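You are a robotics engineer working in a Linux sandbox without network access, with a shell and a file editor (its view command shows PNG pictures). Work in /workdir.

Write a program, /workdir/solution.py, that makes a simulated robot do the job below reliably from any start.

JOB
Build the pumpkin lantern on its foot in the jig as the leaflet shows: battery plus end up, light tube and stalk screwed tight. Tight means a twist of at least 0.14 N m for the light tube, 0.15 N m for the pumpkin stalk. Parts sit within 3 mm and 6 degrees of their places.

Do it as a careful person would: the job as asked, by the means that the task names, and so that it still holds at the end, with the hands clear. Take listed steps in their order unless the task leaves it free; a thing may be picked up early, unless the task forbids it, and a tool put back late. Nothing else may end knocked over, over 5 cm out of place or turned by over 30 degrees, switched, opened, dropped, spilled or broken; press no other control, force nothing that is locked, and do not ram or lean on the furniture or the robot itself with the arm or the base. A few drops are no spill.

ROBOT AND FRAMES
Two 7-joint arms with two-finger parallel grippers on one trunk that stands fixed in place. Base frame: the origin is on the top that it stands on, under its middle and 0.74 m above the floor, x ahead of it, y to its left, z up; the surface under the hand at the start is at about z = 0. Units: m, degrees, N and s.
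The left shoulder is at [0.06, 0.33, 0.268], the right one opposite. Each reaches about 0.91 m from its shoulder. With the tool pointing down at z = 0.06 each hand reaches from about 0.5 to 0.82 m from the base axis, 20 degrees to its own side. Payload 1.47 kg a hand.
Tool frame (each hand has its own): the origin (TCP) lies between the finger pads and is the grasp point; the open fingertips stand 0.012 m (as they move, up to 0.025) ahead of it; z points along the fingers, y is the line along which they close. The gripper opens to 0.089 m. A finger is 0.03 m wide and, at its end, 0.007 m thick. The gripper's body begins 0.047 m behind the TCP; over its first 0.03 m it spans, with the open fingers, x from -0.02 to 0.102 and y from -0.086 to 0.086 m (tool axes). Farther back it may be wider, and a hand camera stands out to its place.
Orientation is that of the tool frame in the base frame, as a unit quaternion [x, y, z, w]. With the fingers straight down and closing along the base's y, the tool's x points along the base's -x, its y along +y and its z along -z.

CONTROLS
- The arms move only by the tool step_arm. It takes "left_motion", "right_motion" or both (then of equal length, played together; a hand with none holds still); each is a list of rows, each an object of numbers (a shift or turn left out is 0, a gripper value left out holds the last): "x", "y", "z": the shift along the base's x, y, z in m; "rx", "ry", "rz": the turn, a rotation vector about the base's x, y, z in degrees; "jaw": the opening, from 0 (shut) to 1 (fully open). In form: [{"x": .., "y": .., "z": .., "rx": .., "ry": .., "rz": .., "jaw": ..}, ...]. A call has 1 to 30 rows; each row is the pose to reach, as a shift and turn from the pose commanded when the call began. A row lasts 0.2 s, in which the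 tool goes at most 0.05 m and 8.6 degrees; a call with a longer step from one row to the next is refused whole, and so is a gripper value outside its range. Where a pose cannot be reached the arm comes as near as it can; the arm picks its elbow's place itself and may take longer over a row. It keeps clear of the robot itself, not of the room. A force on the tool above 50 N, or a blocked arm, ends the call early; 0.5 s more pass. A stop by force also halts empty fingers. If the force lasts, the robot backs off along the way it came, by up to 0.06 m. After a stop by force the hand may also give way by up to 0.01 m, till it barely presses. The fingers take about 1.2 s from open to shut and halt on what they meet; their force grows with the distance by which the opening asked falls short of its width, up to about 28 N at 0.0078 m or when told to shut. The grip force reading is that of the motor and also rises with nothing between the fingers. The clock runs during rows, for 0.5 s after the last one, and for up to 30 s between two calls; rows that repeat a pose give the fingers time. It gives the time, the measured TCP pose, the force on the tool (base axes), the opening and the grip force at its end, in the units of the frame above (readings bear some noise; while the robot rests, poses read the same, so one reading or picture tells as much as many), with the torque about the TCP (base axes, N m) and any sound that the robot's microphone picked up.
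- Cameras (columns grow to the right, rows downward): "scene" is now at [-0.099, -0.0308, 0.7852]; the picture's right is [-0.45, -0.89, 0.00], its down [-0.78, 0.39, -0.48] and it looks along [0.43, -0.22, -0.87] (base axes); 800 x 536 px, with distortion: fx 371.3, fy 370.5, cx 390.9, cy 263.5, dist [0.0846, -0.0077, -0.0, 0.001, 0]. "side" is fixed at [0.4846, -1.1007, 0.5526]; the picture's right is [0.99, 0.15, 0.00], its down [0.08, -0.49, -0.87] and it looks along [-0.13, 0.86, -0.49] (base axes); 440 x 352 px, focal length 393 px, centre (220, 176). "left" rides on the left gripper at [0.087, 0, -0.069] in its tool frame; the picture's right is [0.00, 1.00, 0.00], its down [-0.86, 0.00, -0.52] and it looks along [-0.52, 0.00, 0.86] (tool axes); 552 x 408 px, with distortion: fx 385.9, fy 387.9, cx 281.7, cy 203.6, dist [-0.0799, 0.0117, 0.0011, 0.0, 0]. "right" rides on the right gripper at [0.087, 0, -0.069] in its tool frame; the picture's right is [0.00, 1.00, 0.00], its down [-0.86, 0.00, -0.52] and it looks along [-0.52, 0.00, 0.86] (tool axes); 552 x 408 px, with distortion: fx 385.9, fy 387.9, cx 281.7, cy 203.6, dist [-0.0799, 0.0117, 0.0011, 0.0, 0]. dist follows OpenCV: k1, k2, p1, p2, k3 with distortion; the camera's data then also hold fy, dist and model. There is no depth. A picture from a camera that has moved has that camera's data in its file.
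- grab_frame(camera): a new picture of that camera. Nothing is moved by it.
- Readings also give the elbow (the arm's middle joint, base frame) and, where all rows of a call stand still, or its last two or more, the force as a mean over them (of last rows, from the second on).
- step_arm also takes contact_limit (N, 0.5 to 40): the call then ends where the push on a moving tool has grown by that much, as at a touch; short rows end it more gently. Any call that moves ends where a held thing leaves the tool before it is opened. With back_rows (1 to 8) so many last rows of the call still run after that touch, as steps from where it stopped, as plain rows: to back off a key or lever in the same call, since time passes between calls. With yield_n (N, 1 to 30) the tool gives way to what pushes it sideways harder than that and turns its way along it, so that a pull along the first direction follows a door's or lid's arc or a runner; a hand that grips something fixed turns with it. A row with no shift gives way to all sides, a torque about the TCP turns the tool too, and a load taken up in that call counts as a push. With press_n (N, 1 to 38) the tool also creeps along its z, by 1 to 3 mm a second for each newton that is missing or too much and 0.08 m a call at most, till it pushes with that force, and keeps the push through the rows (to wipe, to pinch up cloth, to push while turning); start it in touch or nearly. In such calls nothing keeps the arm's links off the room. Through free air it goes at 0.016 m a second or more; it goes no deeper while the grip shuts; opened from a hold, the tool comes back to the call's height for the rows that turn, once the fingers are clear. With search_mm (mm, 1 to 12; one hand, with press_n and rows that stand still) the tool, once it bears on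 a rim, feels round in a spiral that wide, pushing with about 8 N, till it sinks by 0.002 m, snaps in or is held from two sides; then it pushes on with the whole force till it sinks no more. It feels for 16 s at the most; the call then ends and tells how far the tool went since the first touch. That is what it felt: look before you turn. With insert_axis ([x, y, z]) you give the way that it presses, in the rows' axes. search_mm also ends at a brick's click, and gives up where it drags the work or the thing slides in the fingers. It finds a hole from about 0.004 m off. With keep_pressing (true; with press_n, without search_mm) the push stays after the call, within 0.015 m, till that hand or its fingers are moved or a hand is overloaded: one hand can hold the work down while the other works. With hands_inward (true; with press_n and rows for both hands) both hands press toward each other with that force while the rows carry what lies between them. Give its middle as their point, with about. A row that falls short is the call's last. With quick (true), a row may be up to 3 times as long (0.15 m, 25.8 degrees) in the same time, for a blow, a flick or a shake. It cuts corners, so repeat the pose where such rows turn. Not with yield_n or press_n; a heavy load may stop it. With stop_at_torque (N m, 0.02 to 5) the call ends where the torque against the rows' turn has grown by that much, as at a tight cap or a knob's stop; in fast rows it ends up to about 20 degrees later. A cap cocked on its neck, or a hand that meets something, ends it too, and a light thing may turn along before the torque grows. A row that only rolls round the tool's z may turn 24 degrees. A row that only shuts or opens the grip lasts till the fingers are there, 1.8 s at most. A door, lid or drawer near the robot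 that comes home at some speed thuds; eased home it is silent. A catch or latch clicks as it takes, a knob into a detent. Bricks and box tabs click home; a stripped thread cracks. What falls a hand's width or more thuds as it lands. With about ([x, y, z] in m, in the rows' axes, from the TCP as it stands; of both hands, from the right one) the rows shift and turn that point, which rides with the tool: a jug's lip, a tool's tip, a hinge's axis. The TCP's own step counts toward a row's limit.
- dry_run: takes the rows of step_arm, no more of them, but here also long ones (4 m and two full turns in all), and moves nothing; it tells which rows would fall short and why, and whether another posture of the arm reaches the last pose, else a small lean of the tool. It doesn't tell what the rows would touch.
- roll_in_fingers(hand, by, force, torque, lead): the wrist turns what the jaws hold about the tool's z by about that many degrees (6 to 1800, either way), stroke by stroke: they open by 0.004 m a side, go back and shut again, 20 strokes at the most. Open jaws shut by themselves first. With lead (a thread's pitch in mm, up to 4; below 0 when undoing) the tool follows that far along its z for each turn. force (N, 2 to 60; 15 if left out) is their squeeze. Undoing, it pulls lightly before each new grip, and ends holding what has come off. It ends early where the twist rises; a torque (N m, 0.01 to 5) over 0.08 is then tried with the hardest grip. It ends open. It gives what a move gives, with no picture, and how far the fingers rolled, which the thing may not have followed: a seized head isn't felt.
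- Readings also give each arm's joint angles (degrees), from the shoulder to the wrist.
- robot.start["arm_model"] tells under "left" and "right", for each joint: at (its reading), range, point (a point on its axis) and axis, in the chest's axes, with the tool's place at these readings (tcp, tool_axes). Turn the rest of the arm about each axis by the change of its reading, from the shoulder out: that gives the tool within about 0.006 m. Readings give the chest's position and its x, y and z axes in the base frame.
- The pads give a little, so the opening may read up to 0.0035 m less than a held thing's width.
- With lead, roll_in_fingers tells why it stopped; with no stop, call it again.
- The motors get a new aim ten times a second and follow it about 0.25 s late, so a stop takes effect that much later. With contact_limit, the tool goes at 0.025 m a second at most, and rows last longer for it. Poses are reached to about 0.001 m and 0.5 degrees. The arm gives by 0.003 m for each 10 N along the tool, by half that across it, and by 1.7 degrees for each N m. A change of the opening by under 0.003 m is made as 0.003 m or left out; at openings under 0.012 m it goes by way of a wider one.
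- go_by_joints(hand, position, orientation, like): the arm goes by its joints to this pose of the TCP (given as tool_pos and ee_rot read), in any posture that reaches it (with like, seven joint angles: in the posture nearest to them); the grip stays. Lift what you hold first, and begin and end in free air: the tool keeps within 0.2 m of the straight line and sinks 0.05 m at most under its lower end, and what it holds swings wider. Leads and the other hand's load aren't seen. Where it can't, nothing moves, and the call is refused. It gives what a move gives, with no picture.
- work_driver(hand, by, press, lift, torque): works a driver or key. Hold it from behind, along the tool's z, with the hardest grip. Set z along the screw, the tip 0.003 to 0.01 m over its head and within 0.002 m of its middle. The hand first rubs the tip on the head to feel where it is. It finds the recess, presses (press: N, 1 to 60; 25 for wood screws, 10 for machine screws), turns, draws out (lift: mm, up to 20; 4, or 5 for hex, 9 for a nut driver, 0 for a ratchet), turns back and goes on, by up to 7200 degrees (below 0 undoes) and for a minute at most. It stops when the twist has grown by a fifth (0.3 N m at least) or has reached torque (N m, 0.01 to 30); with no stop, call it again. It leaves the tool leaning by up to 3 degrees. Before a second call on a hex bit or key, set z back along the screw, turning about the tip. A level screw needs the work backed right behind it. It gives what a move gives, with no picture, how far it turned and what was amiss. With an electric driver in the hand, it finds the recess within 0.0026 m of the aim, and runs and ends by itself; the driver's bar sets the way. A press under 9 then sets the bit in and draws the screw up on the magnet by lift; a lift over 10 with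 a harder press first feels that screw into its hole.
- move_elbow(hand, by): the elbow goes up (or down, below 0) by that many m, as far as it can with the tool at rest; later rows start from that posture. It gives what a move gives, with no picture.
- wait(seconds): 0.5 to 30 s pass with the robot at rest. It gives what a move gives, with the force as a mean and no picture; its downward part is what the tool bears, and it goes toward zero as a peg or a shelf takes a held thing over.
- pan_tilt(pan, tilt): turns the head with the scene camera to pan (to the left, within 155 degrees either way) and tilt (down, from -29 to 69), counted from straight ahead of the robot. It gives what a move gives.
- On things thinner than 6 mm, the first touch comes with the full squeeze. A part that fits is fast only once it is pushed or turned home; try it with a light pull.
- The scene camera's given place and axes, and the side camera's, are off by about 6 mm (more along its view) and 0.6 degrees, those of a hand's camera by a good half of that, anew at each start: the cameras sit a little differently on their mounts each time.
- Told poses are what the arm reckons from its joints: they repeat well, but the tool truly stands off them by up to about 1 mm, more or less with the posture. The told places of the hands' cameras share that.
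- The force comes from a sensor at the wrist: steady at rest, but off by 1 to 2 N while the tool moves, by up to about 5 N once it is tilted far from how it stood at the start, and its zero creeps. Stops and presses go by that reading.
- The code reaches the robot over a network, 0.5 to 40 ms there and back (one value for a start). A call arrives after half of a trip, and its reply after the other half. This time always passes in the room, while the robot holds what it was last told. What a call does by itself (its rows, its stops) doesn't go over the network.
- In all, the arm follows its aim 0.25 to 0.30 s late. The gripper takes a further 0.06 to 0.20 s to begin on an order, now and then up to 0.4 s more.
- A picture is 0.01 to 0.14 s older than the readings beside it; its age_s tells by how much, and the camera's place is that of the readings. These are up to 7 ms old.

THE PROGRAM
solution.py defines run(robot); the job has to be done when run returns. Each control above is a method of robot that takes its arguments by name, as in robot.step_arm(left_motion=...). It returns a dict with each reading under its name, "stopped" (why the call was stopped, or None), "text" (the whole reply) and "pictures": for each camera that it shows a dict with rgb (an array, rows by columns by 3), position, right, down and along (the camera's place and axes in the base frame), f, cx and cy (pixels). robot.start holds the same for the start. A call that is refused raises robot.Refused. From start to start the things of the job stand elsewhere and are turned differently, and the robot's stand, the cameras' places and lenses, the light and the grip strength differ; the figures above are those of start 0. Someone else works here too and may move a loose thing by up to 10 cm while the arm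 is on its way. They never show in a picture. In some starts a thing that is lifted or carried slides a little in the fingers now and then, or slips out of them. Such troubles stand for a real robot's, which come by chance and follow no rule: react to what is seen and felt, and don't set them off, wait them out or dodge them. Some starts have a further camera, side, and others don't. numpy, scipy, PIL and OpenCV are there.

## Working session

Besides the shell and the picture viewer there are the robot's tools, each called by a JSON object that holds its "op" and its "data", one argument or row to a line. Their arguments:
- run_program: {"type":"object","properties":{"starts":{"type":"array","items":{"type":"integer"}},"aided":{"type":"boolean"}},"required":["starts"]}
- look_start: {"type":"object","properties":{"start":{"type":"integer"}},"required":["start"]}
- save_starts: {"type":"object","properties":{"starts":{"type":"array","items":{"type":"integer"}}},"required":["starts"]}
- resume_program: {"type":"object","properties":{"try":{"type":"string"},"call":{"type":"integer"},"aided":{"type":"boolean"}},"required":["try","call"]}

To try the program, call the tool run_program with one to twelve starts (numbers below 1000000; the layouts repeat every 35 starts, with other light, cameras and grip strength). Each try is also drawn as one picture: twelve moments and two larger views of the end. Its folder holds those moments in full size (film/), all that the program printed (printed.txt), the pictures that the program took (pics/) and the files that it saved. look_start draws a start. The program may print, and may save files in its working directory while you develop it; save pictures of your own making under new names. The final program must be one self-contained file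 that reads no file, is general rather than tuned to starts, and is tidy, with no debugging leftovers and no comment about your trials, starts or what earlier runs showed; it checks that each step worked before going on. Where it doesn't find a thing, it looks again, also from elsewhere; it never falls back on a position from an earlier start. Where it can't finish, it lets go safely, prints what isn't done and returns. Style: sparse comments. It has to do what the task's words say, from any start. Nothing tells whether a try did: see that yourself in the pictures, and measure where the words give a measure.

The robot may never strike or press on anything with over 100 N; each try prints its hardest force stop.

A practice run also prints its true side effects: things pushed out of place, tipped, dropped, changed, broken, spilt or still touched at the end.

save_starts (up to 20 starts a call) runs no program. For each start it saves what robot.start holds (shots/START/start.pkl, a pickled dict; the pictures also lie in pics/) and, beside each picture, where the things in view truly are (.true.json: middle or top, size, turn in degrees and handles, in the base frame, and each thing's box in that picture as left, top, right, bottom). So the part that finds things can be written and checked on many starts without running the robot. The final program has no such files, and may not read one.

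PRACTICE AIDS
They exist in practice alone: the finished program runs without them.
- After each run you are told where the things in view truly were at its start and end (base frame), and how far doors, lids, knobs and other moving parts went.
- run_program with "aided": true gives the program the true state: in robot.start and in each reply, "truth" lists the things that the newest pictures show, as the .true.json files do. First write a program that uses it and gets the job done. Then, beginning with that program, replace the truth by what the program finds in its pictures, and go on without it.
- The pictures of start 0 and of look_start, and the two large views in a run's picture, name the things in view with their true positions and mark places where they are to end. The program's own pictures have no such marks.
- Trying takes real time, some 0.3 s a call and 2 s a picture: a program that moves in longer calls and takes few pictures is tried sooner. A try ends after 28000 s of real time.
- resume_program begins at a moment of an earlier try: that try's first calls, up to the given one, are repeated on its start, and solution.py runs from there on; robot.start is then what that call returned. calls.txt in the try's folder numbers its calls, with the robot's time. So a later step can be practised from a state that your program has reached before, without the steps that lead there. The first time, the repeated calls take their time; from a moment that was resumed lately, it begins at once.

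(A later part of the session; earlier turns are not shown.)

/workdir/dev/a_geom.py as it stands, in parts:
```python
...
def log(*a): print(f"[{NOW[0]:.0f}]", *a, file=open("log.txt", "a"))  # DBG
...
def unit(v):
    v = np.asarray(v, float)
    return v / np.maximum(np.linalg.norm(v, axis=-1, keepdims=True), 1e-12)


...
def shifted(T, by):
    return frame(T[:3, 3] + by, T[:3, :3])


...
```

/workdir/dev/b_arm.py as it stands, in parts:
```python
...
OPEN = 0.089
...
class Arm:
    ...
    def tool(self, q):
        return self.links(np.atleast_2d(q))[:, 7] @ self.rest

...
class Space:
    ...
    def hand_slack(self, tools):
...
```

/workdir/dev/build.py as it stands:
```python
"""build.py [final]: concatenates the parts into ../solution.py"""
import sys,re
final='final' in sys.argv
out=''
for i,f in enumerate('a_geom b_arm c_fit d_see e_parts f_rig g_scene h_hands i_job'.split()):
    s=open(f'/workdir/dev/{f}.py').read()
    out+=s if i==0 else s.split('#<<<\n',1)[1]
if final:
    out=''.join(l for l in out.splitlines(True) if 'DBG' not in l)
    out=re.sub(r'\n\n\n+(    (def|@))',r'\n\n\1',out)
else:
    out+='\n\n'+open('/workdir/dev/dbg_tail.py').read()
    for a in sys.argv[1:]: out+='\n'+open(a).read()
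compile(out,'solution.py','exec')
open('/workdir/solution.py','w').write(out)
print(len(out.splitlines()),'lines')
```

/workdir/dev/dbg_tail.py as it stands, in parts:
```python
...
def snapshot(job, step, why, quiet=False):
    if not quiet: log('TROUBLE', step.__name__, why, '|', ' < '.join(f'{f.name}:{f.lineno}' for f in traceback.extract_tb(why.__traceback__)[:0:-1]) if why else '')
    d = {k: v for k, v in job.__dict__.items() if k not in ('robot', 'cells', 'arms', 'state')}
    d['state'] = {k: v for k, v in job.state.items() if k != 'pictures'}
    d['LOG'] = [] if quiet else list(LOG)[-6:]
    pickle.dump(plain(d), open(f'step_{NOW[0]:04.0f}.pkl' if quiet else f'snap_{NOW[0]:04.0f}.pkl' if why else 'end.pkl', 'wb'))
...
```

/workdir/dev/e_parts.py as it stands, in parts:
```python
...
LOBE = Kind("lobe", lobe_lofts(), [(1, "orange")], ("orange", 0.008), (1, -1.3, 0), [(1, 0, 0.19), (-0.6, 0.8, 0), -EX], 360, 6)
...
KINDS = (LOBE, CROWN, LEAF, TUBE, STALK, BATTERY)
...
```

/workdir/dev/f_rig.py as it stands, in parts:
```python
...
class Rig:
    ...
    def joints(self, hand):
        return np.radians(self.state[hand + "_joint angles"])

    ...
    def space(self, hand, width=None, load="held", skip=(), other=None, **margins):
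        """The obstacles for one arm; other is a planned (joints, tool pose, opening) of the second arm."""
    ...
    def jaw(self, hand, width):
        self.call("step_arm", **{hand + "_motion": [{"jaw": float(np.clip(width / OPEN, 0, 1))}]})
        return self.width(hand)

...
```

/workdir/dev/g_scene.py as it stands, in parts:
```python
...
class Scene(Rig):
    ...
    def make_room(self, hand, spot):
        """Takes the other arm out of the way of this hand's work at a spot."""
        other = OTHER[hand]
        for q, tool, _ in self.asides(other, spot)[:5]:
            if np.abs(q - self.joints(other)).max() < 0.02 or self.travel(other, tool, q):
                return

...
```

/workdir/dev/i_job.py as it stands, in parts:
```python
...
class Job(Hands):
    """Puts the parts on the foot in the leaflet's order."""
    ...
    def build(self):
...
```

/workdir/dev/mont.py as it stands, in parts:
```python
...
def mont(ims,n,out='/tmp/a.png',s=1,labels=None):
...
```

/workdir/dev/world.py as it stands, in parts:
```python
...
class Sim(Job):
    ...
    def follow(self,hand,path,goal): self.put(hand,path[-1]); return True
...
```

View /workdir/runs/035_start13/film.png

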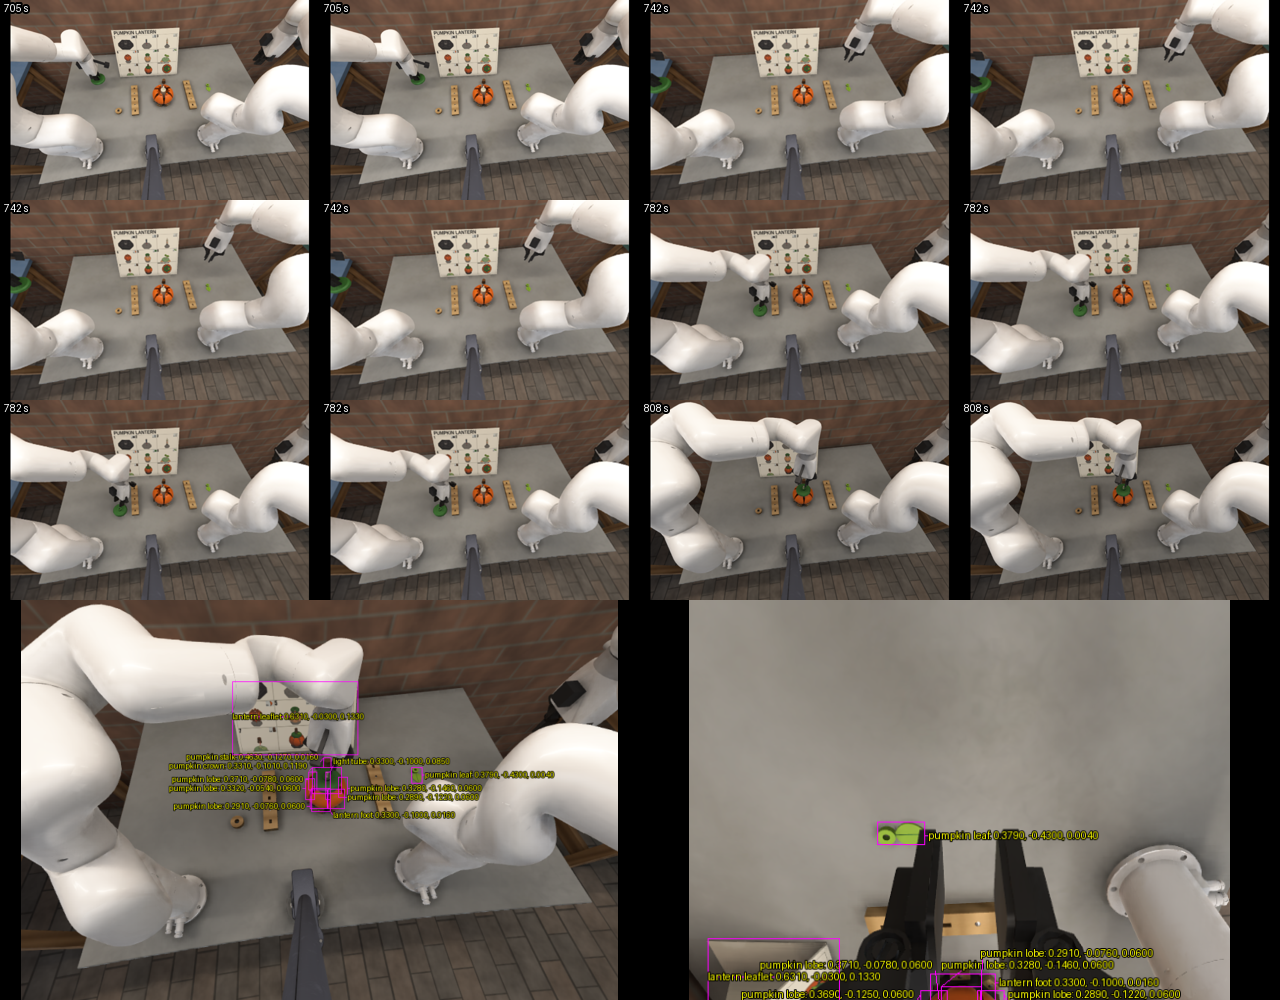

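```bash
cd /workdir/dev; cat > stress.py <<'E'
class Stress(Job):
    drops = None
    def hover(self, hand):
        kind = self.held[hand].kind
        if self.drops is None:
            self.drops = {k: 2 for k in KINDS}; self.luck = np.random.default_rng(int(abs(self.foot['left'][0, 3]) * 1e7) % 99991)
        if self.drops[kind] <= 0 or kind is LOBE and self.luck.random() < 0.5:
            return Job.hover(self, hand)
        self.drops[kind] -= 1
        self.make_room(hand, self.foot[hand][:3, 3])
        q0 = self.joints(hand); follow = self.follow
        def cut(h, path, goal):
            if h != hand: return follow(h, path, goal)
            del self.follow
            s = self.luck.uniform(0.05, 1.0) * len(path); k = min(int(s), len(path) - 1)
            a = q0 if k == 0 else path[k - 1]; q = a + (s - k) * (path[k] - a)
            T = self.arms[hand].tool(q)[0]; v = unit((self.arms[hand].tool(q + 0.02 * (path[k] - a))[0] - T)[:3, 3] * [1, 1, 0]) * self.luck.uniform(0, 0.025)
            follow(h, path[:k] + [q], T)
            ok = self.space(hand).hand_slack([shifted(T, n * v) for n in (1, 2, 3)]).min() > 0
            w = self.held[hand].grasp.width
            log('DROP', kind.name, T[:3, 3], v * ok)
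            self.robot.step_arm(**{hand + '_motion': [dict(x=float(v[0] * n * ok), y=float(v[1] * n * ok), jaw=min(1, (w + 0.012) / OPEN)) for n in (1, 2, 3)]})
            self.jaw(hand, 0)
            return True
        self.follow = cut
        try: return Job.hover(self, hand)
        finally: self.__dict__.pop('follow', None)
def run(robot):
    t0 = time.time(); job = Stress(robot); job.build()
    log('cpu', time.process_time(), 'wall', t0 % 1e4, time.time() - t0, 'MB', resource.getrusage(0).ru_maxrss // 1024); snapshot(job, run, None)
E
sed -i "s/if k not in ('robot', 'cells', 'arms', 'state')}/if k not in ('robot', 'cells', 'arms', 'state', 'drops', 'follow')}/" dbg_tail.py; python3 build.py stress.py
```

```text
2323 lines
```

{"op": "run_program", "data": {
  "starts": [33,17,21,22,15,18,19,23],
  "aided": true
}}

```text
start 33: the program ran to its end; ended at 1975 s after 1148 calls; force stops 0; side effects: none; picture: runs/037_start33/film.png
truly, at the start (base frame, m): battery middle [0.409, 0.14, 0.025], turned -12.0 degrees; pumpkin lobe middle [0.415, 0.464, 0.019], turned -60.0 degrees; pumpkin lobe middle [0.432, 0.573, 0.019], turned -88.0 degrees; pumpkin lobe middle [0.187, 0.135, 0.019], turned 14.0 degrees; pumpkin lobe middle [0.272, 0.079, 0.019], turned -92.0 degrees; pumpkin lobe middle [0.377, 0.261, 0.019], turned -12.0 degrees; pumpkin lobe middle [0.282, 0.348, 0.019], turned 136.0 degrees; pumpkin crown middle [0.622, 0.44, 0.012], turned 132.0 degrees; pumpkin leaf middle [0.196, -0.11, 0.004], turned 114.0 degrees; light tube middle [0.05, -0.143, 0.016], turned 102.0 degrees; pumpkin stalk middle [0.125, 0.004, 0.016], turned 50.0 degrees; lantern leaflet middle [0.57, 0.035, 0.133], turned -138.0 degrees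; lantern foot middle [0.304, 0.191, 0.016], turned -135.0 degrees
truly, at the end (base frame, m): battery middle [0.304, 0.19, 0.029], turned 17.0 degrees; pumpkin lobe middle [0.27, 0.159, 0.06], turned -137.0 degrees; pumpkin lobe middle [0.338, 0.223, 0.06], turned 43.0 degrees; pumpkin lobe middle [0.315, 0.145, 0.06], turned -77.0 degrees; pumpkin lobe middle [0.293, 0.237, 0.06], turned 103.0 degrees; pumpkin lobe middle [0.259, 0.205, 0.06], turned 163.0 degrees; pumpkin lobe middle [0.349, 0.177, 0.06], turned -17.0 degrees; pumpkin crown middle [0.333, 0.196, 0.13], turned 147.0 degrees; pumpkin leaf middle [0.196, -0.11, 0.004], turned 114.0 degrees; light tube middle [0.304, 0.191, 0.085], turned 65.0 degrees; pumpkin stalk middle [0.125, 0.004, 0.016], turned 50.0 degrees; lantern foot middle [0.304, 0.191, 0.016], turned -137.0 degrees; lantern leaflet middle [0.57, 0.035, 0.133], turned -138.0 degrees
add: the battery slipped out of the left hand
add: the battery slipped out of the right hand
add: no way was found to grip the battery
add: the light tube slipped out of the right hand
add: the light tube slipped out of the right hand
add: the lobe has slid in the left hand
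add: the lobe slipped out of the right hand
add: the lobe slipped out of the left hand
add: no way was found to grip the lobe
add: no way was found to grip the lobe
add: no way was found to grip the lobe
add: no way was found to grip the lobe
add: the crown slipped out of the left hand
add: no loose crown was found
add: no loose crown was found
add: no loose crown was found
add: no loose crown was found
add: no loose crown was found
add: no loose crown was found
add: no loose crown was found
add: no loose crown was found
Not done: the crown is not on; the leaf is not on; the stalk is not on

start 17: the program ran to its end; ended at 522 s after 340 calls; force stops 0; side effects: none; picture: runs/037_start17/film.png
truly, at the start (base frame, m): battery middle [0.18, -0.046, 0.025], turned 13.0 degrees; pumpkin lobe middle [0.089, -0.12, 0.019], turned -126.0 degrees; pumpkin lobe middle [0.371, 0.196, 0.019], turned 82.0 degrees; pumpkin lobe middle [0.101, 0.113, 0.019], turned 118.0 degrees; pumpkin lobe middle [0.245, -0.286, 0.019], turned 125.0 degrees; pumpkin lobe middle [0.255, -0.143, 0.019], turned 16.0 degrees; pumpkin lobe middle [0.306, -0.108, 0.019], turned -29.0 degrees; pumpkin crown middle [0.235, 0.03, 0.012], turned 47.0 degrees; pumpkin leaf middle [0.583, -0.449, 0.004], turned -142.0 degrees; light tube middle [0.758, -0.324, 0.016], turned 16.0 degrees; pumpkin stalk middle [0.427, -0.322, 0.016], turned 51.0 degrees; lantern leaflet middle [0.594, -0.026, 0.133], turned -52.0 degrees; lantern foot middle [0.375, -0.191, 0.016], turned -45.0 degrees
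truly, at the end (base frame, m): battery middle [0.375, -0.192, 0.029], turned -44.0 degrees; pumpkin lobe middle [0.089, -0.12, 0.019], turned -126.0 degrees; pumpkin lobe middle [0.371, 0.196, 0.019], turned 82.0 degrees; pumpkin lobe middle [0.101, 0.113, 0.019], turned 118.0 degrees; pumpkin lobe middle [0.245, -0.286, 0.019], turned 125.0 degrees; pumpkin lobe middle [0.26, -0.162, 0.019], turned -38.0 degrees; pumpkin lobe middle [0.337, -0.062, 0.018], turned -173.0 degrees; pumpkin crown middle [0.244, 0.119, 0.012], turned 50.0 degrees; pumpkin leaf middle [0.583, -0.449, 0.004], turned -142.0 degrees; light tube middle [0.455, -0.036, 0.016], turned 28.0 degrees; pumpkin stalk middle [0.427, -0.322, 0.016], turned 51.0 degrees
add: the battery slipped out of the right hand
add: the battery slipped out of the right hand
add: the light tube slipped out of the left hand
add: the light tube slipped out of the right hand
add: the right hand closed to 0 mm, not 32 mm
add: the right hand closed to 0 mm, not 32 mm
add: the right hand closed to 0 mm, not 32 mm
add: the left hand closed to 0 mm, not 32 mm
add: the left hand closed to 0 mm, not 32 mm
add: the left hand closed to 0 mm, not 32 mm
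add: the right hand closed to 0 mm, not 32 mm
Not done: the light tube is not on; the lobe is not on; the crown is not on; the leaf is not on; the stalk is not on

start 21: the program ran to its end; ended at 737 s after 491 calls; force stops 1, the hardest at 54 N; side effects: none; picture: runs/037_start21/film.png
truly, at the start (base frame, m): battery middle [0.283, -0.15, 0.025], turned -9.0 degrees; pumpkin lobe middle [0.243, -0.36, 0.019], turned -160.0 degrees; pumpkin lobe middle [0.376, -0.016, 0.019], turned 59.0 degrees; pumpkin lobe middle [0.474, -0.236, 0.019], turned 6.0 degrees; pumpkin lobe middle [0.388, -0.388, 0.019], turned 87.0 degrees; pumpkin lobe middle [0.602, -0.448, 0.019], turned -176.0 degrees; pumpkin lobe middle [0.672, -0.23, 0.019], turned -28.0 degrees; pumpkin crown middle [0.073, 0.102, 0.012], turned 177.0 degrees; pumpkin leaf middle [0.369, -0.323, 0.004], turned -141.0 degrees; light tube middle [0.458, -0.451, 0.016], turned -155.0 degrees; pumpkin stalk middle [0.771, -0.331, 0.016], turned 49.0 degrees; lantern leaflet middle [0.522, 0.064, 0.133], turned -46.0 degrees; lantern foot middle [0.375, -0.191, 0.016], turned -45.0 degrees
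truly, at the end (base frame, m): battery middle [0.374, -0.191, 0.029], turned 138.0 degrees; pumpkin lobe middle [0.243, -0.36, 0.019], turned -160.0 degrees; pumpkin lobe middle [0.376, -0.016, 0.019], turned 59.0 degrees; pumpkin lobe middle [0.366, -0.547, 0.019], turned 135.0 degrees; pumpkin lobe middle [0.388, -0.388, 0.019], turned 87.0 degrees; pumpkin lobe middle [0.602, -0.448, 0.019], turned -176.0 degrees; pumpkin lobe middle [0.672, -0.23, 0.019], turned -28.0 degrees; pumpkin crown middle [0.073, 0.102, 0.012], turned 177.0 degrees; pumpkin leaf middle [0.369, -0.323, 0.004], turned -141.0 degrees; light tube middle [0.458, -0.451, 0.016], turned -155.0 degrees; pumpkin stalk middle [0.771, -0.331, 0.016], turned 49.0 degrees; lantern leaflet middle [0.522, 0.064, 0.133], turned -46.0 degrees
add: the battery slipped out of the right hand
add: no way was found to grip the battery
add: the left arm stopped on its way: stopped (left hand): the force on the tool passed its limit at 54 N (the readings are from after the stop); the commanded pose is now the measured one
add: the battery slipped out of the left hand
add: the battery slipped out of the left hand
add: no loose battery was found
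add: no loose battery was found
add: no loose battery was found
add: no loose battery was found
Not done: the battery is not on; the light tube is not on; the lobe is not on; the crown is not on; the leaf is not on; the stalk is not on

start 22: the program ran to its end; ended at 418 s after 182 calls; force stops 0; side effects: none; picture: runs/037_start22/film.png
truly, at the start (base frame, m): battery middle [0.142, 0.096, 0.025], turned -60.0 degrees; pumpkin lobe middle [0.37, 0.236, 0.019], turned 110.0 degrees; pumpkin lobe middle [0.312, 0.366, 0.019], turned 10.0 degrees; pumpkin lobe middle [0.425, -0.139, 0.019], turned 91.0 degrees; pumpkin lobe middle [0.182, -0.167, 0.019], turned 107.0 degrees; pumpkin lobe middle [0.187, -0.338, 0.019], turned -70.0 degrees; pumpkin lobe middle [0.32, -0.141, 0.019], turned -172.0 degrees; pumpkin crown middle [0.503, 0.272, 0.012], turned -28.0 degrees; pumpkin leaf middle [0.436, -0.284, 0.004], turned -176.0 degrees; light tube middle [0.295, -0.38, 0.016], turned -178.0 degrees; pumpkin stalk middle [0.402, -0.371, 0.016], turned -163.0 degrees; lantern leaflet middle [0.584, -0.028, 0.133], turned -89.0 degrees; lantern foot middle [0.28, -0.05, 0.016], turned -90.0 degrees
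truly, at the end (base frame, m): battery middle [0.268, 0.031, 0.007], turned 144.0 degrees; pumpkin lobe middle [0.37, 0.236, 0.019], turned 110.0 degrees; pumpkin lobe middle [0.312, 0.366, 0.019], turned 10.0 degrees; pumpkin lobe middle [0.425, -0.139, 0.019], turned 91.0 degrees; pumpkin lobe middle [0.182, -0.167, 0.019], turned 107.0 degrees; pumpkin lobe middle [0.187, -0.338, 0.019], turned -70.0 degrees; pumpkin lobe middle [0.32, -0.141, 0.019], turned -172.0 degrees; pumpkin crown middle [0.503, 0.272, 0.012], turned -28.0 degrees; pumpkin leaf middle [0.436, -0.284, 0.004], turned -176.0 degrees; light tube middle [0.295, -0.38, 0.016], turned -178.0 degrees; pumpkin stalk middle [0.402, -0.371, 0.016], turned -163.0 degrees
add: the battery slipped out of the right hand
add: no way was found to grip the battery
add: no way was found to grip the battery
add: no way was found to grip the battery
add: no way was found to grip the battery
add: no way was found to grip the battery
add: no way was found to grip the battery
add: no way was found to grip the battery
add: no way was found to grip the battery
Not done: the battery is not on; the light tube is not on; the lobe is not on; the crown is not on; the leaf is not on; the stalk is not on

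start 15: the program ran to its end; ended at 1688 s after 1085 calls; force stops 0; side effects: none; picture: runs/037_start15/film.png
truly, at the start (base frame, m): battery middle [0.476, 0.13, 0.025], turned -128.0 degrees; pumpkin lobe middle [0.484, -0.063, 0.019], turned -111.0 degrees; pumpkin lobe middle [0.482, -0.133, 0.019], turned 152.0 degrees; pumpkin lobe middle [0.292, 0.258, 0.019], turned 79.0 degrees; pumpkin lobe middle [0.235, -0.151, 0.019], turned -155.0 degrees; pumpkin lobe middle [0.155, -0.028, 0.019], turned -126.0 degrees; pumpkin lobe middle [0.246, -0.475, 0.019], turned -144.0 degrees; pumpkin crown middle [0.182, 0.046, 0.012], turned -4.0 degrees; pumpkin leaf middle [0.378, -0.54, 0.004], turned 148.0 degrees; light tube middle [0.322, -0.213, 0.016], turned 47.0 degrees; pumpkin stalk middle [0.517, -0.408, 0.016], turned 100.0 degrees; lantern leaflet middle [0.665, -0.057, 0.133], turned -90.0 degrees; lantern foot middle [0.33, -0.1, 0.016], turned -90.0 degrees
truly, at the end (base frame, m): battery middle [0.33, -0.1, 0.029], turned -139.0 degrees; pumpkin lobe middle [0.291, -0.121, 0.061], turned -151.0 degrees; pumpkin lobe middle [0.331, -0.053, 0.06], turned 88.0 degrees; pumpkin lobe middle [0.329, -0.147, 0.06], turned -92.0 degrees; pumpkin lobe middle [0.289, -0.077, 0.06], turned 148.0 degrees; pumpkin lobe middle [0.371, -0.078, 0.06], turned 28.0 degrees; pumpkin lobe middle [0.37, -0.125, 0.06], turned -32.0 degrees; pumpkin crown middle [0.311, -0.122, 0.13], turned -52.0 degrees; pumpkin leaf middle [0.378, -0.54, 0.004], turned 148.0 degrees; light tube middle [0.33, -0.1, 0.085], turned 52.0 degrees; pumpkin stalk middle [0.517, -0.408, 0.016], turned 100.0 degrees
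add: the battery slipped out of the left hand
add: the battery slipped out of the right hand
add: the battery could not be taken in a way that serves
add: the light tube slipped out of the right hand
add: the light tube slipped out of the right hand
add: the right hand met something: stopped in row 4 (right hand): the force on the tool changed by as much as was asked; the commanded pose now lies on the row's line, as far along as the tool got
add: the lobe slipped out of the right hand
add: the lobe slipped out of the right hand
add: the crown slipped out of the right hand
add: the crown slipped out of the right hand
add: no loose crown was found
add: no loose crown was found
add: no loose crown was found
add: no loose crown was found
add: no loose crown was found
add: no loose crown was found
add: no loose crown was found
Not done: the crown is not on; the leaf is not on; the stalk is not on

start 18: the program ran to its end; ended at 3020 s after 1991 calls; force stops 1, the hardest at 50 N; side effects: none; picture: runs/037_start18/film.png
truly, at the start (base frame, m): battery middle [0.464, 0.336, 0.025], turned 138.0 degrees; pumpkin lobe middle [0.193, 0.323, 0.019], turned 73.0 degrees; pumpkin lobe middle [0.392, 0.452, 0.019], turned -145.0 degrees; pumpkin lobe middle [0.157, 0.491, 0.019], turned -177.0 degrees; pumpkin lobe middle [0.272, -0.074, 0.019], turned 136.0 degrees; pumpkin lobe middle [0.549, -0.188, 0.019], turned 45.0 degrees; pumpkin lobe middle [0.271, 0.292, 0.019], turned 50.0 degrees; pumpkin crown middle [0.44, 0.65, 0.012], turned -154.0 degrees; pumpkin leaf middle [0.395, 0.099, 0.004], turned -39.0 degrees; light tube middle [0.345, -0.165, 0.016], turned 0.0 degrees; pumpkin stalk middle [0.439, -0.09, 0.016], turned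 142.0 degrees; lantern leaflet middle [0.653, 0.295, 0.133], turned -92.0 degrees; lantern foot middle [0.33, 0.2, 0.016], turned -90.0 degrees
truly, at the end (base frame, m): battery middle [0.331, 0.2, 0.029], turned 130.0 degrees; pumpkin lobe middle [0.331, 0.154, 0.06], turned -89.0 degrees; pumpkin lobe middle [0.37, 0.224, 0.06], turned 31.0 degrees; pumpkin lobe middle [0.371, 0.178, 0.06], turned -29.0 degrees; pumpkin lobe middle [0.29, 0.222, 0.06], turned 151.0 degrees; pumpkin lobe middle [0.33, 0.246, 0.06], turned 91.0 degrees; pumpkin lobe middle [0.291, 0.176, 0.06], turned -149.0 degrees; pumpkin crown middle [0.331, 0.2, 0.119], turned 174.0 degrees; pumpkin leaf middle [0.335, 0.18, 0.133], turned -79.0 degrees; light tube middle [0.33, 0.2, 0.085], turned -97.0 degrees; pumpkin stalk middle [0.459, -0.12, 0.012], turned -43.0 degrees; lantern leaflet middle [0.653, 0.295, 0.133], turned -92.0 degrees; lantern foot middle [0.33, 0.2, 0.016], turned -89.0 degrees
add: the battery slipped out of the left hand
add: the battery slipped out of the right hand
add: the battery has slid in the left hand
add: the light tube slipped out of the left hand
add: the light tube is not where it was
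add: the light tube slipped out of the right hand
add: the lobe slipped out of the right hand
add: the lobe slipped out of the right hand
add: the crown slipped out of the left hand
add: the crown slipped out of the left hand
add: the leaf slipped out of the left hand
add: the leaf slipped out of the left hand
add: no way was found to grip the leaf
add: the right hand closed to 0 mm, not 22 mm
add: no way was found to grip the leaf
add: the stalk slipped out of the right hand
add: the stalk could not be taken in a way that serves
examine: the stalk is not seen in the left hand
add: the stalk could not be taken in a way that serves
examine: the stalk is not seen in the right hand
add: the stalk could not be taken in a way that serves
add: the stalk could not be taken in a way that serves
add: the stalk could not be taken in a way that serves
add: the stalk could not be taken in a way that serves
examine: the stalk is not seen in the right hand
add: the stalk could not be taken in a way that serves
add: the stalk could not be taken in a way that serves
Not done: the stalk is not on

start 19: the program ran to its end; ended at 1654 s after 1071 calls; force stops 0; side effects: none; picture: runs/037_start19/film.png
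truly, at the start (base frame, m): battery middle [0.099, 0.128, 0.025], turned 164.0 degrees; pumpkin lobe middle [0.185, -0.031, 0.019], turned 6.0 degrees; pumpkin lobe middle [0.252, -0.297, 0.019], turned 67.0 degrees; pumpkin lobe middle [0.312, -0.089, 0.019], turned -64.0 degrees; pumpkin lobe middle [0.411, -0.511, 0.019], turned 26.0 degrees; pumpkin lobe middle [0.598, -0.354, 0.019], turned 28.0 degrees; pumpkin lobe middle [0.372, -0.058, 0.019], turned -144.0 degrees; pumpkin crown middle [0.175, 0.089, 0.012], turned 138.0 degrees; pumpkin leaf middle [0.506, -0.424, 0.004], turned 169.0 degrees; light tube middle [0.5, -0.214, 0.016], turned -53.0 degrees; pumpkin stalk middle [0.728, -0.367, 0.016], turned 178.0 degrees; lantern leaflet middle [0.558, 0.06, 0.133], turned -54.0 degrees; lantern foot middle [0.375, -0.191, 0.016], turned -45.0 degrees
truly, at the end (base frame, m): battery middle [0.374, -0.19, 0.029], turned 71.0 degrees; pumpkin lobe middle [0.361, -0.236, 0.06], turned -106.0 degrees; pumpkin lobe middle [0.342, -0.157, 0.06], turned 134.0 degrees; pumpkin lobe middle [0.331, -0.202, 0.061], turned -166.0 degrees; pumpkin lobe middle [0.407, -0.225, 0.06], turned -46.0 degrees; pumpkin lobe middle [0.42, -0.18, 0.06], turned 14.0 degrees; pumpkin lobe middle [0.388, -0.146, 0.06], turned 74.0 degrees; pumpkin crown middle [0.346, -0.2, 0.13], turned 92.0 degrees; pumpkin leaf middle [0.506, -0.424, 0.004], turned 169.0 degrees; light tube middle [0.375, -0.191, 0.085], turned 69.0 degrees; pumpkin stalk middle [0.728, -0.367, 0.016], turned 178.0 degrees; lantern leaflet middle [0.558, 0.06, 0.133], turned -54.0 degrees
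add: the battery slipped out of the right hand
add: the battery slipped out of the left hand
add: the light tube slipped out of the left hand
add: the light tube slipped out of the right hand
add: the light tube is not where it was
add: the lobe slipped out of the left hand
add: the lobe slipped out of the right hand
add: the left arm stopped on its way: stopped (right hand): the held thing left the tool; the commanded pose is now the measured one
add: the lobe slipped out of the left hand
add: the right hand met something: stopped in row 5 (right hand): the force on the tool changed by as much as was asked; the commanded pose now lies on the row's line, as far along as the tool got
add: the left hand met something: stopped in row 4 (left hand): the force on the tool changed by as much as was asked; the commanded pose now lies on the row's line, as far along as the tool got
add: no way was found to grip the lobe
add: the crown slipped out of the right hand
add: no loose crown was found
add: no loose crown was found
add: no loose crown was found
add: no loose crown was found
add: no loose crown was found
add: no loose crown was found
add: no loose crown was found
add: no loose crown was found
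Not done: the crown is not on; the leaf is not on; the stalk is not on

start 23: the program ran to its end; ended at 574 s after 339 calls; force stops 0; side effects: none; picture: runs/037_start23/film.png
truly, at the start (base frame, m): battery middle [0.588, 0.453, 0.025], turned -152.0 degrees; pumpkin lobe middle [0.53, 0.374, 0.019], turned -45.0 degrees; pumpkin lobe middle [0.401, 0.319, 0.019], turned -100.0 degrees; pumpkin lobe middle [0.661, 0.246, 0.019], turned 153.0 degrees; pumpkin lobe middle [0.502, 0.196, 0.019], turned 114.0 degrees; pumpkin lobe middle [0.196, 0.003, 0.019], turned 136.0 degrees; pumpkin lobe middle [0.225, 0.257, 0.019], turned -107.0 degrees; pumpkin crown middle [0.788, 0.392, 0.012], turned 101.0 degrees; pumpkin leaf middle [0.455, 0.081, 0.004], turned 36.0 degrees; light tube middle [0.3, 0.355, 0.016], turned 90.0 degrees; pumpkin stalk middle [0.265, -0.068, 0.016], turned -21.0 degrees; lantern leaflet middle [0.599, -0.04, 0.133], turned -135.0 degrees; lantern foot middle [0.375, 0.191, 0.016], turned -135.0 degrees
truly, at the end (base frame, m): battery middle [0.375, 0.19, 0.029], turned -40.0 degrees; pumpkin lobe middle [0.53, 0.374, 0.019], turned -45.0 degrees; pumpkin lobe middle [0.401, 0.319, 0.019], turned -100.0 degrees; pumpkin lobe middle [0.489, 0.576, 0.019], turned -44.0 degrees; pumpkin lobe middle [0.512, 0.19, 0.019], turned -124.0 degrees; pumpkin lobe middle [0.196, 0.003, 0.019], turned 136.0 degrees; pumpkin lobe middle [0.225, 0.257, 0.019], turned -107.0 degrees; pumpkin crown middle [0.788, 0.392, 0.012], turned 101.0 degrees; pumpkin leaf middle [0.455, 0.081, 0.004], turned 36.0 degrees; light tube middle [0.365, 0.473, 0.016], turned 139.0 degrees; pumpkin stalk middle [0.265, -0.068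, 0.016], turned -21.0 degrees; lantern leaflet middle [0.599, -0.04, 0.133], turned -135.0 degrees
add: the battery slipped out of the left hand
add: the battery has slid in the left hand
add: the battery slipped out of the right hand
add: the light tube slipped out of the left hand
add: the light tube slipped out of the left hand
add: no loose light tube was found
add: no way was found to grip the light tube
add: no way was found to grip the light tube
add: no way was found to grip the light tube
add: no way was found to grip the light tube
add: the light tube slipped out of the left hand
add: the left arm stopped on its way: stopped (left hand): the held thing left the tool; the commanded pose is now the measured one
Not done: the light tube is not on; the lobe is not on; the crown is not on; the leaf is not on; the stalk is not on
```

```bash
cd /workdir/runs; for s in 17 22 21; do echo == $s; cut -c1-200 037_start$s/log.txt | grep -v "forces\|tighten\|fingers\|] grip\|=== add\| cal " | tail -32; done
```

```text
== 17
[208] held battery right ['l', 'r'] q0.86 s0.95 [-2.74  0.28  3.08] [-0.04  0.44  0.33] | err [-0.33 -0.84  0.13] tilt 20/20
[224] held battery left ['l'] q0.89 s0.96 [-0.24  0.24  0.02] [ 0.02 -0.19 -0.  ] | err [ 0.47  0.36 -0.32] tilt 0/1
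[231] down left [ 0.24 -0.74 -0.14] F [-0.2  0.2  0.5] M [ 0.01 -0.02  0.  ] 0.0137 True []
[235] yaws [(' leaf', -142.0), (' tube', 16.0), (' foot', -45.0)] -44.9
[235] review [('battery', 0.79)]
[248] pick light tube right q0.61 d1.1 a0.4 tilt0 w0.032 False [ 0.76 -0.31  0.02] [ 8.34 15.  ] | err [0.52 1.18 0.05] tilt 90/90
[257] refused right [  3.  57.  -2.  19.   2. 104.  77.] [  22.  -27.   -2.  146.   72.   80. -117.]
[257] refused right [  3.  57.  -2.  19.   2. 104.  77.] [ 12.  15.  -2.  83.  37.  92. -20.]
[257] refused right [  3.  57.  -2.  19.   2. 104.  77.] [ 7. 36. -2. 51. 20. 98. 28.]
[272] held light tube right ['l', 'r'] q0.80 s0.95 [ 1.07  0.36 -0.21] [-0.13  0.53  0.7 ] | err [ 0.49 -0.44 -0.64] tilt 19/20
[283] DROP light tube [ 0.35 -0.15  0.2 ] [ 0.   -0.01 -0.  ]
[286] TROUBLE add the light tube slipped out of the left hand | call:1025 < jaw:1169 < cut:2316 < travel:1122 < hover:2027 < hover:2319 < bring:2034 < add:2188
[312] pick light tube right q0.72 d17.8 a0.2 tilt0 w0.032 True [ 0.35 -0.16  0.07] [15. 15.] | err [-0.78  0.76 -0.73] tilt 0/0
[320] pick light tube right q0.78 d0.3 a0.1 tilt0 w0.032 True [ 0.35 -0.16  0.07] [15. 15.] | err [-0.96  0.51 -0.89] tilt 0/0
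[329] DROP light tube [ 0.36 -0.17  0.17] [ 0.01 -0.01  0.  ]
[332] TROUBLE add the light tube slipped out of the right hand | call:1025 < jaw:1169 < cut:2316 < travel:1122 < hover:2027 < hover:2319 < bring:2034 < add:2188
[383] pick light tube right q0.72 d0.0 a0.0 tilt0 w0.032 True [ 0.45 -0.02  0.05] [15. 15.] | err [-8.6  19.21 49.54] tilt 0/90
[389] TROUBLE add the right hand closed to 0 mm, not 32 mm | grip:1627 < pick:1688 < fetch:1974 < add:2187
[402] pick light tube right q0.72 d0.0 a0.0 tilt0 w0.032 True [ 0.45 -0.02  0.05] [15. 15.] | err [-8.6  19.21 49.54] tilt 0/90
[410] TROUBLE add the right hand closed to 0 mm, not 32 mm | grip:1627 < pick:1688 < fetch:1974 < add:2187
[422] pick light tube right q0.72 d0.0 a0.0 tilt0 w0.032 True [ 0.45 -0.02  0.05] [15. 15.] | err [-8.6  19.21 49.54] tilt 0/90
[429] TROUBLE add the right hand closed to 0 mm, not 32 mm | grip:1627 < pick:1688 < fetch:1974 < add:2187
[445] pick light tube left q0.72 d0.0 a0.0 tilt0 w0.032 True [ 0.45 -0.02  0.05] [ 8.65 15.  ] | err [-8.6  19.21 49.54] tilt 0/90
[452] TROUBLE add the left hand closed to 0 mm, not 32 mm | grip:1627 < pick:1688 < fetch:1974 < add:2187
[465] pick light tube left q0.72 d0.0 a0.0 tilt0 w0.032 True [ 0.45 -0.02  0.05] [12.63 15.  ] | err [-8.6  19.21 49.54] tilt 0/90
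[472] TROUBLE add the left hand closed to 0 mm, not 32 mm | grip:1627 < pick:1688 < fetch:1974 < add:2187
[485] pick light tube left q0.72 d0.0 a0.0 tilt0 w0.032 True [ 0.45 -0.02  0.05] [15. 15.] | err [-8.6  19.21 49.54] tilt 0/90
[492] TROUBLE add the left hand closed to 0 mm, not 32 mm | grip:1627 < pick:1688 < fetch:1974 < add:2187
[509] pick light tube right q0.72 d0.0 a0.0 tilt0 w0.032 True [ 0.45 -0.02  0.05] [ 8.65 15.  ] | err [-8.6  19.21 49.54] tilt 0/90
[515] TROUBLE add the right hand closed to 0 mm, not 32 mm | grip:1627 < pick:1688 < fetch:1974 < add:2187
[522] cpu 111.896221537 wall 2801.979826450348 587.651373386383 MB 437
[522] TROUBLE run None | 
== 22
[95] pick battery right q0.82 d0.8 a0.0 tilt0 w0.014 True [0.14 0.1  0.02] [ 8.97 15.  ] | err [ 0.5   0.94 -0.75] tilt 0/0
[103] DROP battery [ 0.26 -0.01  0.14] [ 0.01 -0.02  0.  ]
[105] TROUBLE add the battery slipped out of the right hand | call:1025 < jaw:1169 < cut:2316 < travel:1122 < hover:2027 < hover:2319 < bring:2034 < add:2188
[122] TROUBLE add no way was found to grip the battery | pick:1697 < fetch:1974 < add:2187
[155] nudge left [0.23 0.01 0.01] [0.06 0.05 0.  ] 24.99999999999999
[164] TROUBLE add no way was found to grip the battery | pick:1697 < fetch:1974 < add:2187
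[199] nudge right [0.24 0.03 0.01] [0.07 0.03 0.  ] 0.0
[208] TROUBLE add no way was found to grip the battery | pick:1697 < fetch:1974 < add:2187
[237] nudge right [0.26 0.03 0.01] [0.07 0.03 0.  ] 0.0
[244] TROUBLE add no way was found to grip the battery | pick:1697 < fetch:1974 < add:2187
[281] nudge right [0.26 0.03 0.01] [0.07 0.03 0.  ] 0.0
[289] TROUBLE add no way was found to grip the battery | pick:1697 < fetch:1974 < add:2187
[324] nudge left [0.26 0.03 0.01] [0.07 0.03 0.  ] 0.0
[331] TROUBLE add no way was found to grip the battery | pick:1697 < fetch:1974 < add:2187
[367] nudge right [0.26 0.03 0.01] [0.07 0.03 0.  ] 0.0
[375] TROUBLE add no way was found to grip the battery | pick:1697 < fetch:1974 < add:2187
[406] nudge right [0.26 0.03 0.01] [0.07 0.03 0.  ] 24.99999999999999
[414] TROUBLE add no way was found to grip the battery | pick:1697 < fetch:1974 < add:2187
[418] cpu 180.407539167 wall 2805.4937982559204 557.696480512619 MB 813
[418] TROUBLE run None | 
== 21
[99] TROUBLE add the battery slipped out of the right hand | call:1025 < jaw:1169 < cut:2316 < travel:1122 < hover:2027 < hover:2319 < bring:2034 < add:2188
[155] TROUBLE add no way was found to grip the battery | pick:1697 < fetch:1974 < add:2187
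[168] pick lobe right q0.83 d0.2 a0.8 tilt11 w0.012 False [ 0.5  -0.24  0.02] [14.67 15.  ] | err [ 0.2  -0.81 -0.95] tilt 101/101
[179] held lobe right ['r'] q0.82 s0.74 [-0.65  0.9   0.95] [ 0.04  0.42 -0.8 ] | err [-0.7  -0.37 -1.21] tilt 100/101
[199] pick battery right q0.69 d2.8 a0.4 tilt0 w0.0505 False [ 0.46 -0.26  0.01] [3.56 4.63] | err [-0.06 -1.13 -1.8 ] tilt 90/90
[211] posture [ -10.  -30.   16.   98. -144.  -88.   35.] [  30.  -56.    1.  125.   17.   81. -124.]
[213] posture [ -41.  -44.   22.  109. -101.  -25.   13.] [ -5. -40.   8. 122. -72.  -2. -32.]
[216] stopped go_by_joints stopped (left hand): the force on the tool passed its limit at 54 N (the readings are from after the stop); the commanded pose is now the measured one
[216] posture [-19. -51.  12. 129. -53.  29. -43.] [   0.  -50.    0.  145.    0.   85. -100.]
[216] TROUBLE add the left arm stopped on its way: stopped (left hand): the force on the tool passed its limit at 54 N (the readings are from after the stop); the commanded pose is now the measured on
[232] held battery right ['r', 'l'] q0.86 s0.95 [ 1.54  1.27 -0.81] [-0.3  -0.23  0.13] | err [ 0.39 -1.04 -0.62] tilt 90/90
[250] pick battery right q0.72 d1.4 a0.3 tilt0 w0.0505 False [ 0.62 -0.34  0.  ] [ 2.57 15.  ] | err [-1.05 -1.82 -2.82] tilt 90/90
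[260] held battery right ['r'] q0.80 s1.00 [-3.    1.91  1.18] [ 0.08  2.45 -0.58] | err [-3.96 -2.34 -3.99] tilt 90/90
[278] pick battery right q0.74 d1.5 a0.4 tilt0 w0.0505 False [ 0.63 -0.34  0.  ] [ 2.74 15.  ] | err [-0.31 -0.95 -2.47] tilt 90/90
[288] held battery right ['r'] q0.76 s1.00 [ 1.08  0.35 -1.78] [-0.74 -0.56  0.42] | err [ 1.01  0.14 -0.44] tilt 89/89
[306] pick battery right q0.69 d1.9 a0.1 tilt0 w0.014 False [ 0.62 -0.34  0.01] [ 0.37 15.  ] | err [-0.68  0.39 -1.81] tilt 90/90
[316] refused right [-18.  19.  28. 114. -27.   9.  34.] [  9.  24.  -2. 120. -96. -70.  38.]
[326] held battery right ['l', 'r'] q0.81 s0.95 [-1.26  0.2  -1.5 ] [-0.09  1.2  -0.08] | err [ 0.18 -0.48 -0.79] tilt 19/20
[339] DROP battery [ 0.41 -0.11  0.16] [-0.01 -0.02 -0.  ]
[342] TROUBLE add the battery slipped out of the left hand | call:1025 < jaw:1169 < cut:2316 < travel:1122 < hover:2027 < hover:2319 < bring:2034 < add:2188
[406] pick battery right q0.69 d1.3 a0.4 tilt0 w0.0505 False [ 0.46 -0.16  0.01] [ 4.3  10.98] | err [ 0.56 -1.82 -1.09] tilt 90/90
[417] held battery right ['r'] q0.81 s1.00 [-1.46  1.37  1.72] [-0.36  0.01  0.3 ] | err [-0.27 -2.09 -2.43] tilt 90/90
[435] pick battery right q0.76 d0.9 a0.5 tilt0 w0.014 False [0.21 0.05 0.01] [ 1.28 15.  ] | err [ 0.62 -0.06 -0.85] tilt 90/90
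[451] held battery right ['l', 'r'] q0.78 s0.86 [ 1.    0.49 -0.93] [-0.02 -0.1   0.16] | err [ 0.03 -0.13 -0.54] tilt 45/46
[464] held battery left ['l'] q0.84 s0.94 [ 0.79 -0.16 -0.5 ] [ 0.05 -0.5   0.01] | err [ 0.3  -0.56 -0.18] tilt 0/1
[469] TROUBLE add the battery slipped out of the left hand | call:1025 < line:1166 < insert:2063 < add:2189
[533] TROUBLE add no loose battery was found | fetch:1973 < add:2187
[592] TROUBLE add no loose battery was found | fetch:1973 < add:2187
[659] TROUBLE add no loose battery was found | fetch:1973 < add:2187
[734] TROUBLE add no loose battery was found | fetch:1973 < add:2187
[737] cpu 118.459293798 wall 2786.4240770339966 780.6164481639862 MB 392
[737] TROUBLE run None | 
```

```bash
cd /workdir/dev; cat mont.py; cat > v_last.py <<'E'
import sys,glob,cv2,os
from mont import mont
ims=[];lab=[]
for a in sys.argv[1:]:
    run,*ix=a.split(':'); fs=[f for f in sorted(glob.glob(f'/workdir/runs/{run}/pics/*.png'),key=lambda f:int(os.path.basename(f).split('_')[0]))]
    for i in ix:
        f=fs[int(i)]; im=cv2.imread(f)[...,::-1]; ims.append(cv2.resize(im,(480,355))); lab.append(run[4:]+' '+os.path.basename(f))
mont(ims,3,labels=lab)
E
python3 v_last.py 037_start17:-1:-2:-4 037_start22:-1:-2:-3; cp /tmp/a.png /tmp/b.png
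```

```text
import cv2,numpy as np,pickle,sys
def mont(ims,n,out='/tmp/a.png',s=1,labels=None):
    ims=[np.ascontiguousarray(i) for i in ims]
    if s!=1: ims=[cv2.resize(i,None,fx=s,fy=s,interpolation=cv2.INTER_CUBIC if s>1 else cv2.INTER_AREA) for i in ims]
    h=max(i.shape[0] for i in ims); w=max(i.shape[1] for i in ims)
    o=np.zeros((h*((len(ims)+n-1)//n),w*n,3),np.uint8)
    for k,i in enumerate(ims):
        if i.ndim==2: i=np.dstack([i]*3)
        if labels: cv2.putText(i,str(labels[k]),(3,14),0,0.45,(255,255,0),1,cv2.LINE_AA)
        o[k//n*h:k//n*h+i.shape[0],k%n*w:k%n*w+i.shape[1]]=i
    cv2.imwrite(out,o[...,::-1])
```

View /tmp/b.png

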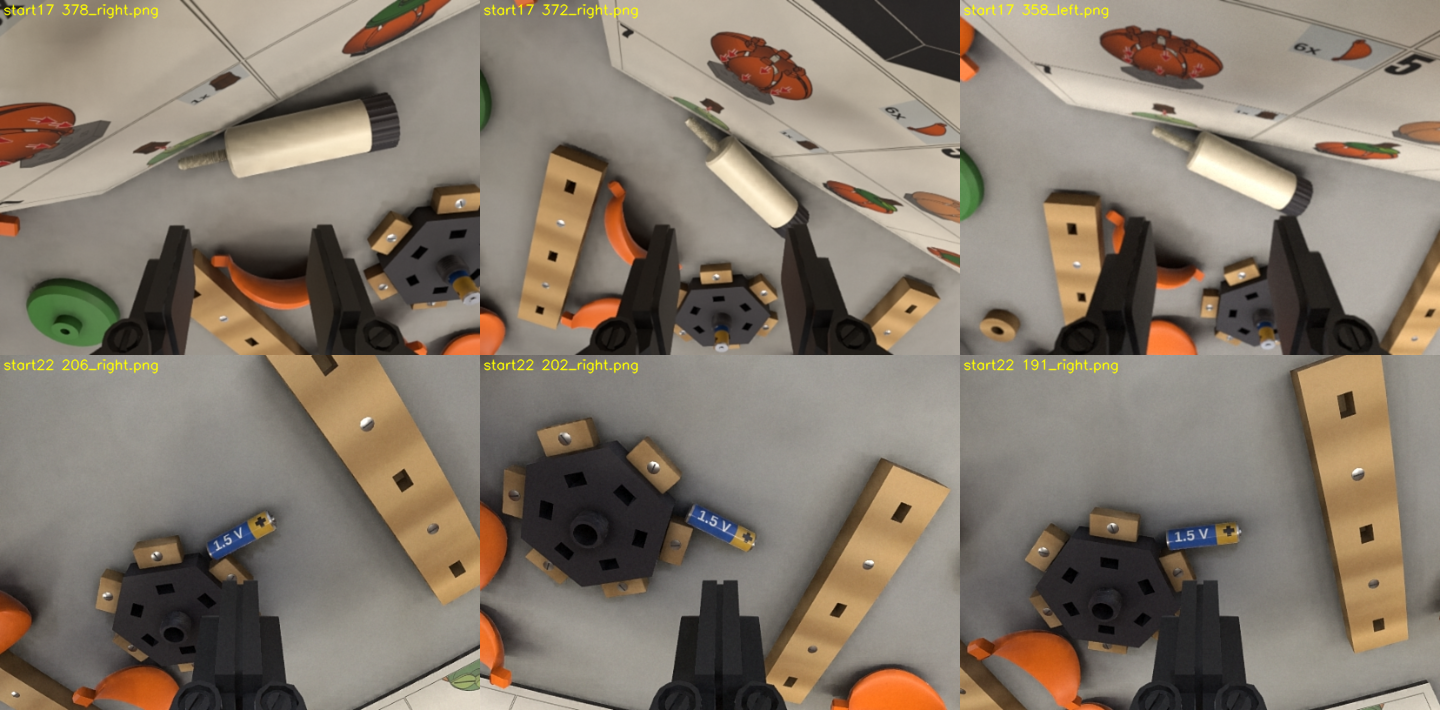

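```bash
cd /workdir/runs; for f in 0{19,20,21,22,23,24,25,26,27,28,29,30,31,32,33,37}_start*/log.txt; do grep -H "slipped out\|has slid" $f | grep -v "cut:" | sed 's/log.txt//; s/TROUBLE add the//; s/:[0-9]*//g' | cut -c1-150; done; echo; sed -n '/^19[0-9]\./,/^21[7-9]\./p' 037_start21/moves.txt | cut -c1-150
```

```text
020_start0/[549]  lobe has slid in the right hand | hand_over < fetch < add
021_start0/[359]  lobe has slid in the right hand | hand_over < fetch < add
021_start1/[577]  lobe slipped out of the left hand | call < line < withdraw < pick < fetch < add
021_start2/[560]  lobe slipped out of the left hand | call < line < withdraw < pick < fetch < add
021_start24/[301]  lobe slipped out of the right hand | call < line < withdraw < pick < fetch < add
021_start7/[129]  lobe slipped out of the left hand | call < line < withdraw < pick < fetch < add
021_start7/[454]  light tube slipped out of the right hand | call < line < put_down < fetch < add
032_start20/[397]  lobe slipped out of the left hand | call < line < withdraw < pick < fetch < add
032_start20/[627]  crown slipped out of the left hand | call < line < withdraw < pick < fetch < add
032_start7/[115]  battery slipped out of the left hand | call < line < withdraw < pick < fetch < add
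032_start7/[802]  leaf slipped out of the right hand | call < follow < travel < hover < bring < add
033_start13/[460]  lobe slipped out of the right hand | call < line < withdraw < pick < fetch < add
033_start13/[707]  crown slipped out of the left hand | call < follow < travel < hover < bring < add
033_start34/[136]  battery slipped out of the right hand | call < line < withdraw < pick < fetch < add
037_start18/[205]  battery has slid in the left hand | hand_over < fetch < add
037_start19/[792]  lobe slipped out of the right hand | call < line < withdraw < pick < fetch < add
037_start21/[469]  battery slipped out of the left hand | call < line < insert < add
037_start23/[137]  battery has slid in the left hand | hand_over < fetch < add
037_start23/[572]  light tube slipped out of the left hand | call < follow < travel < put_down < fetch < add
037_start33/[710]  lobe has slid in the left hand | hand_over < fetch < add

191.3 go_by_joints right [20, -22, 0, 128, 0, 74, -100] [-1, -2, 9, 137, -4, 44, 68] [8, -2, 0, 137, -4, 44, 68]
195.1 step_arm  [20, -22, 0, 128, 0, 74, -100] [-1, -2, 9, 137, -4, 44, 67] []
197.0 go_by_joints right [20, -22, 0, 128, 0, 74, -100] [0, 2, 10, 137, -1, 42, 6] [10, 2, 0, 137, 0, 42, 6]
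198.2 step_arm  [20, -22, 0, 128, 0, 74, -100] [1, 9, 9, 138, -3, 34, 8] []
200.8 step_arm  [20, -22, 0, 128, 0, 74, -100] [0, 10, 9, 138, -3, 32, 8] []
202.5 step_arm  [20, -22, 0, 128, 0, 74, -100] [1, 14, 8, 139, -4, 27, 8] []
204.4 step_arm  [20, -22, 0, 128, 0, 74, -100] [1, 14, 8, 139, -4, 27, 8] []
206.2 step_arm  [20, -22, 0, 128, 0, 74, -100] [0, 2, 9, 137, 0, 41, 6] []
211.0 go_by_joints left [-10, -30, 16, 98, -144, -88, 35] [0, 2, 9, 137, 0, 41, 6] [30, -56, 1, 125, 17, 81, -124]
213.0 go_by_joints left [-41, -44, 22, 109, -101, -25, 13] [0, 2, 9, 137, 0, 41, 6] [-5, -40, 8, 122, -72, -2, -32]
214.8 go_by_joints left [-20, -50, 12, 127, -54, 28, -42] [0, 2, 9, 137, 0, 41, 6] [-21, -47, 11, 127, -51, 30, -43]
215.8 go_by_joints left [-19, -51, 12, 129, -53, 29, -43] [0, 2, 9, 137, 0, 41, 6] [0, -50, 0, 145, 0, 85, -100]
218.4 step_arm  [-12, -52, 16, 109, -41, 53, -58] [0, 2, 9, 137, 0, 41, 6] []grep: 019_start*/log.txt: No such file or directory
grep: 023_start*/log.txt: No such file or directory
grep: 024_start*/log.txt: No such file or directory
grep: 025_start*/log.txt: No such file or directory
grep: 026_start*/log.txt: No such file or directory
grep: 027_start*/log.txt: No such file or directory
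grep: 028_start*/log.txt: No such file or directory
grep: 029_start*/log.txt: No such file or directory
```

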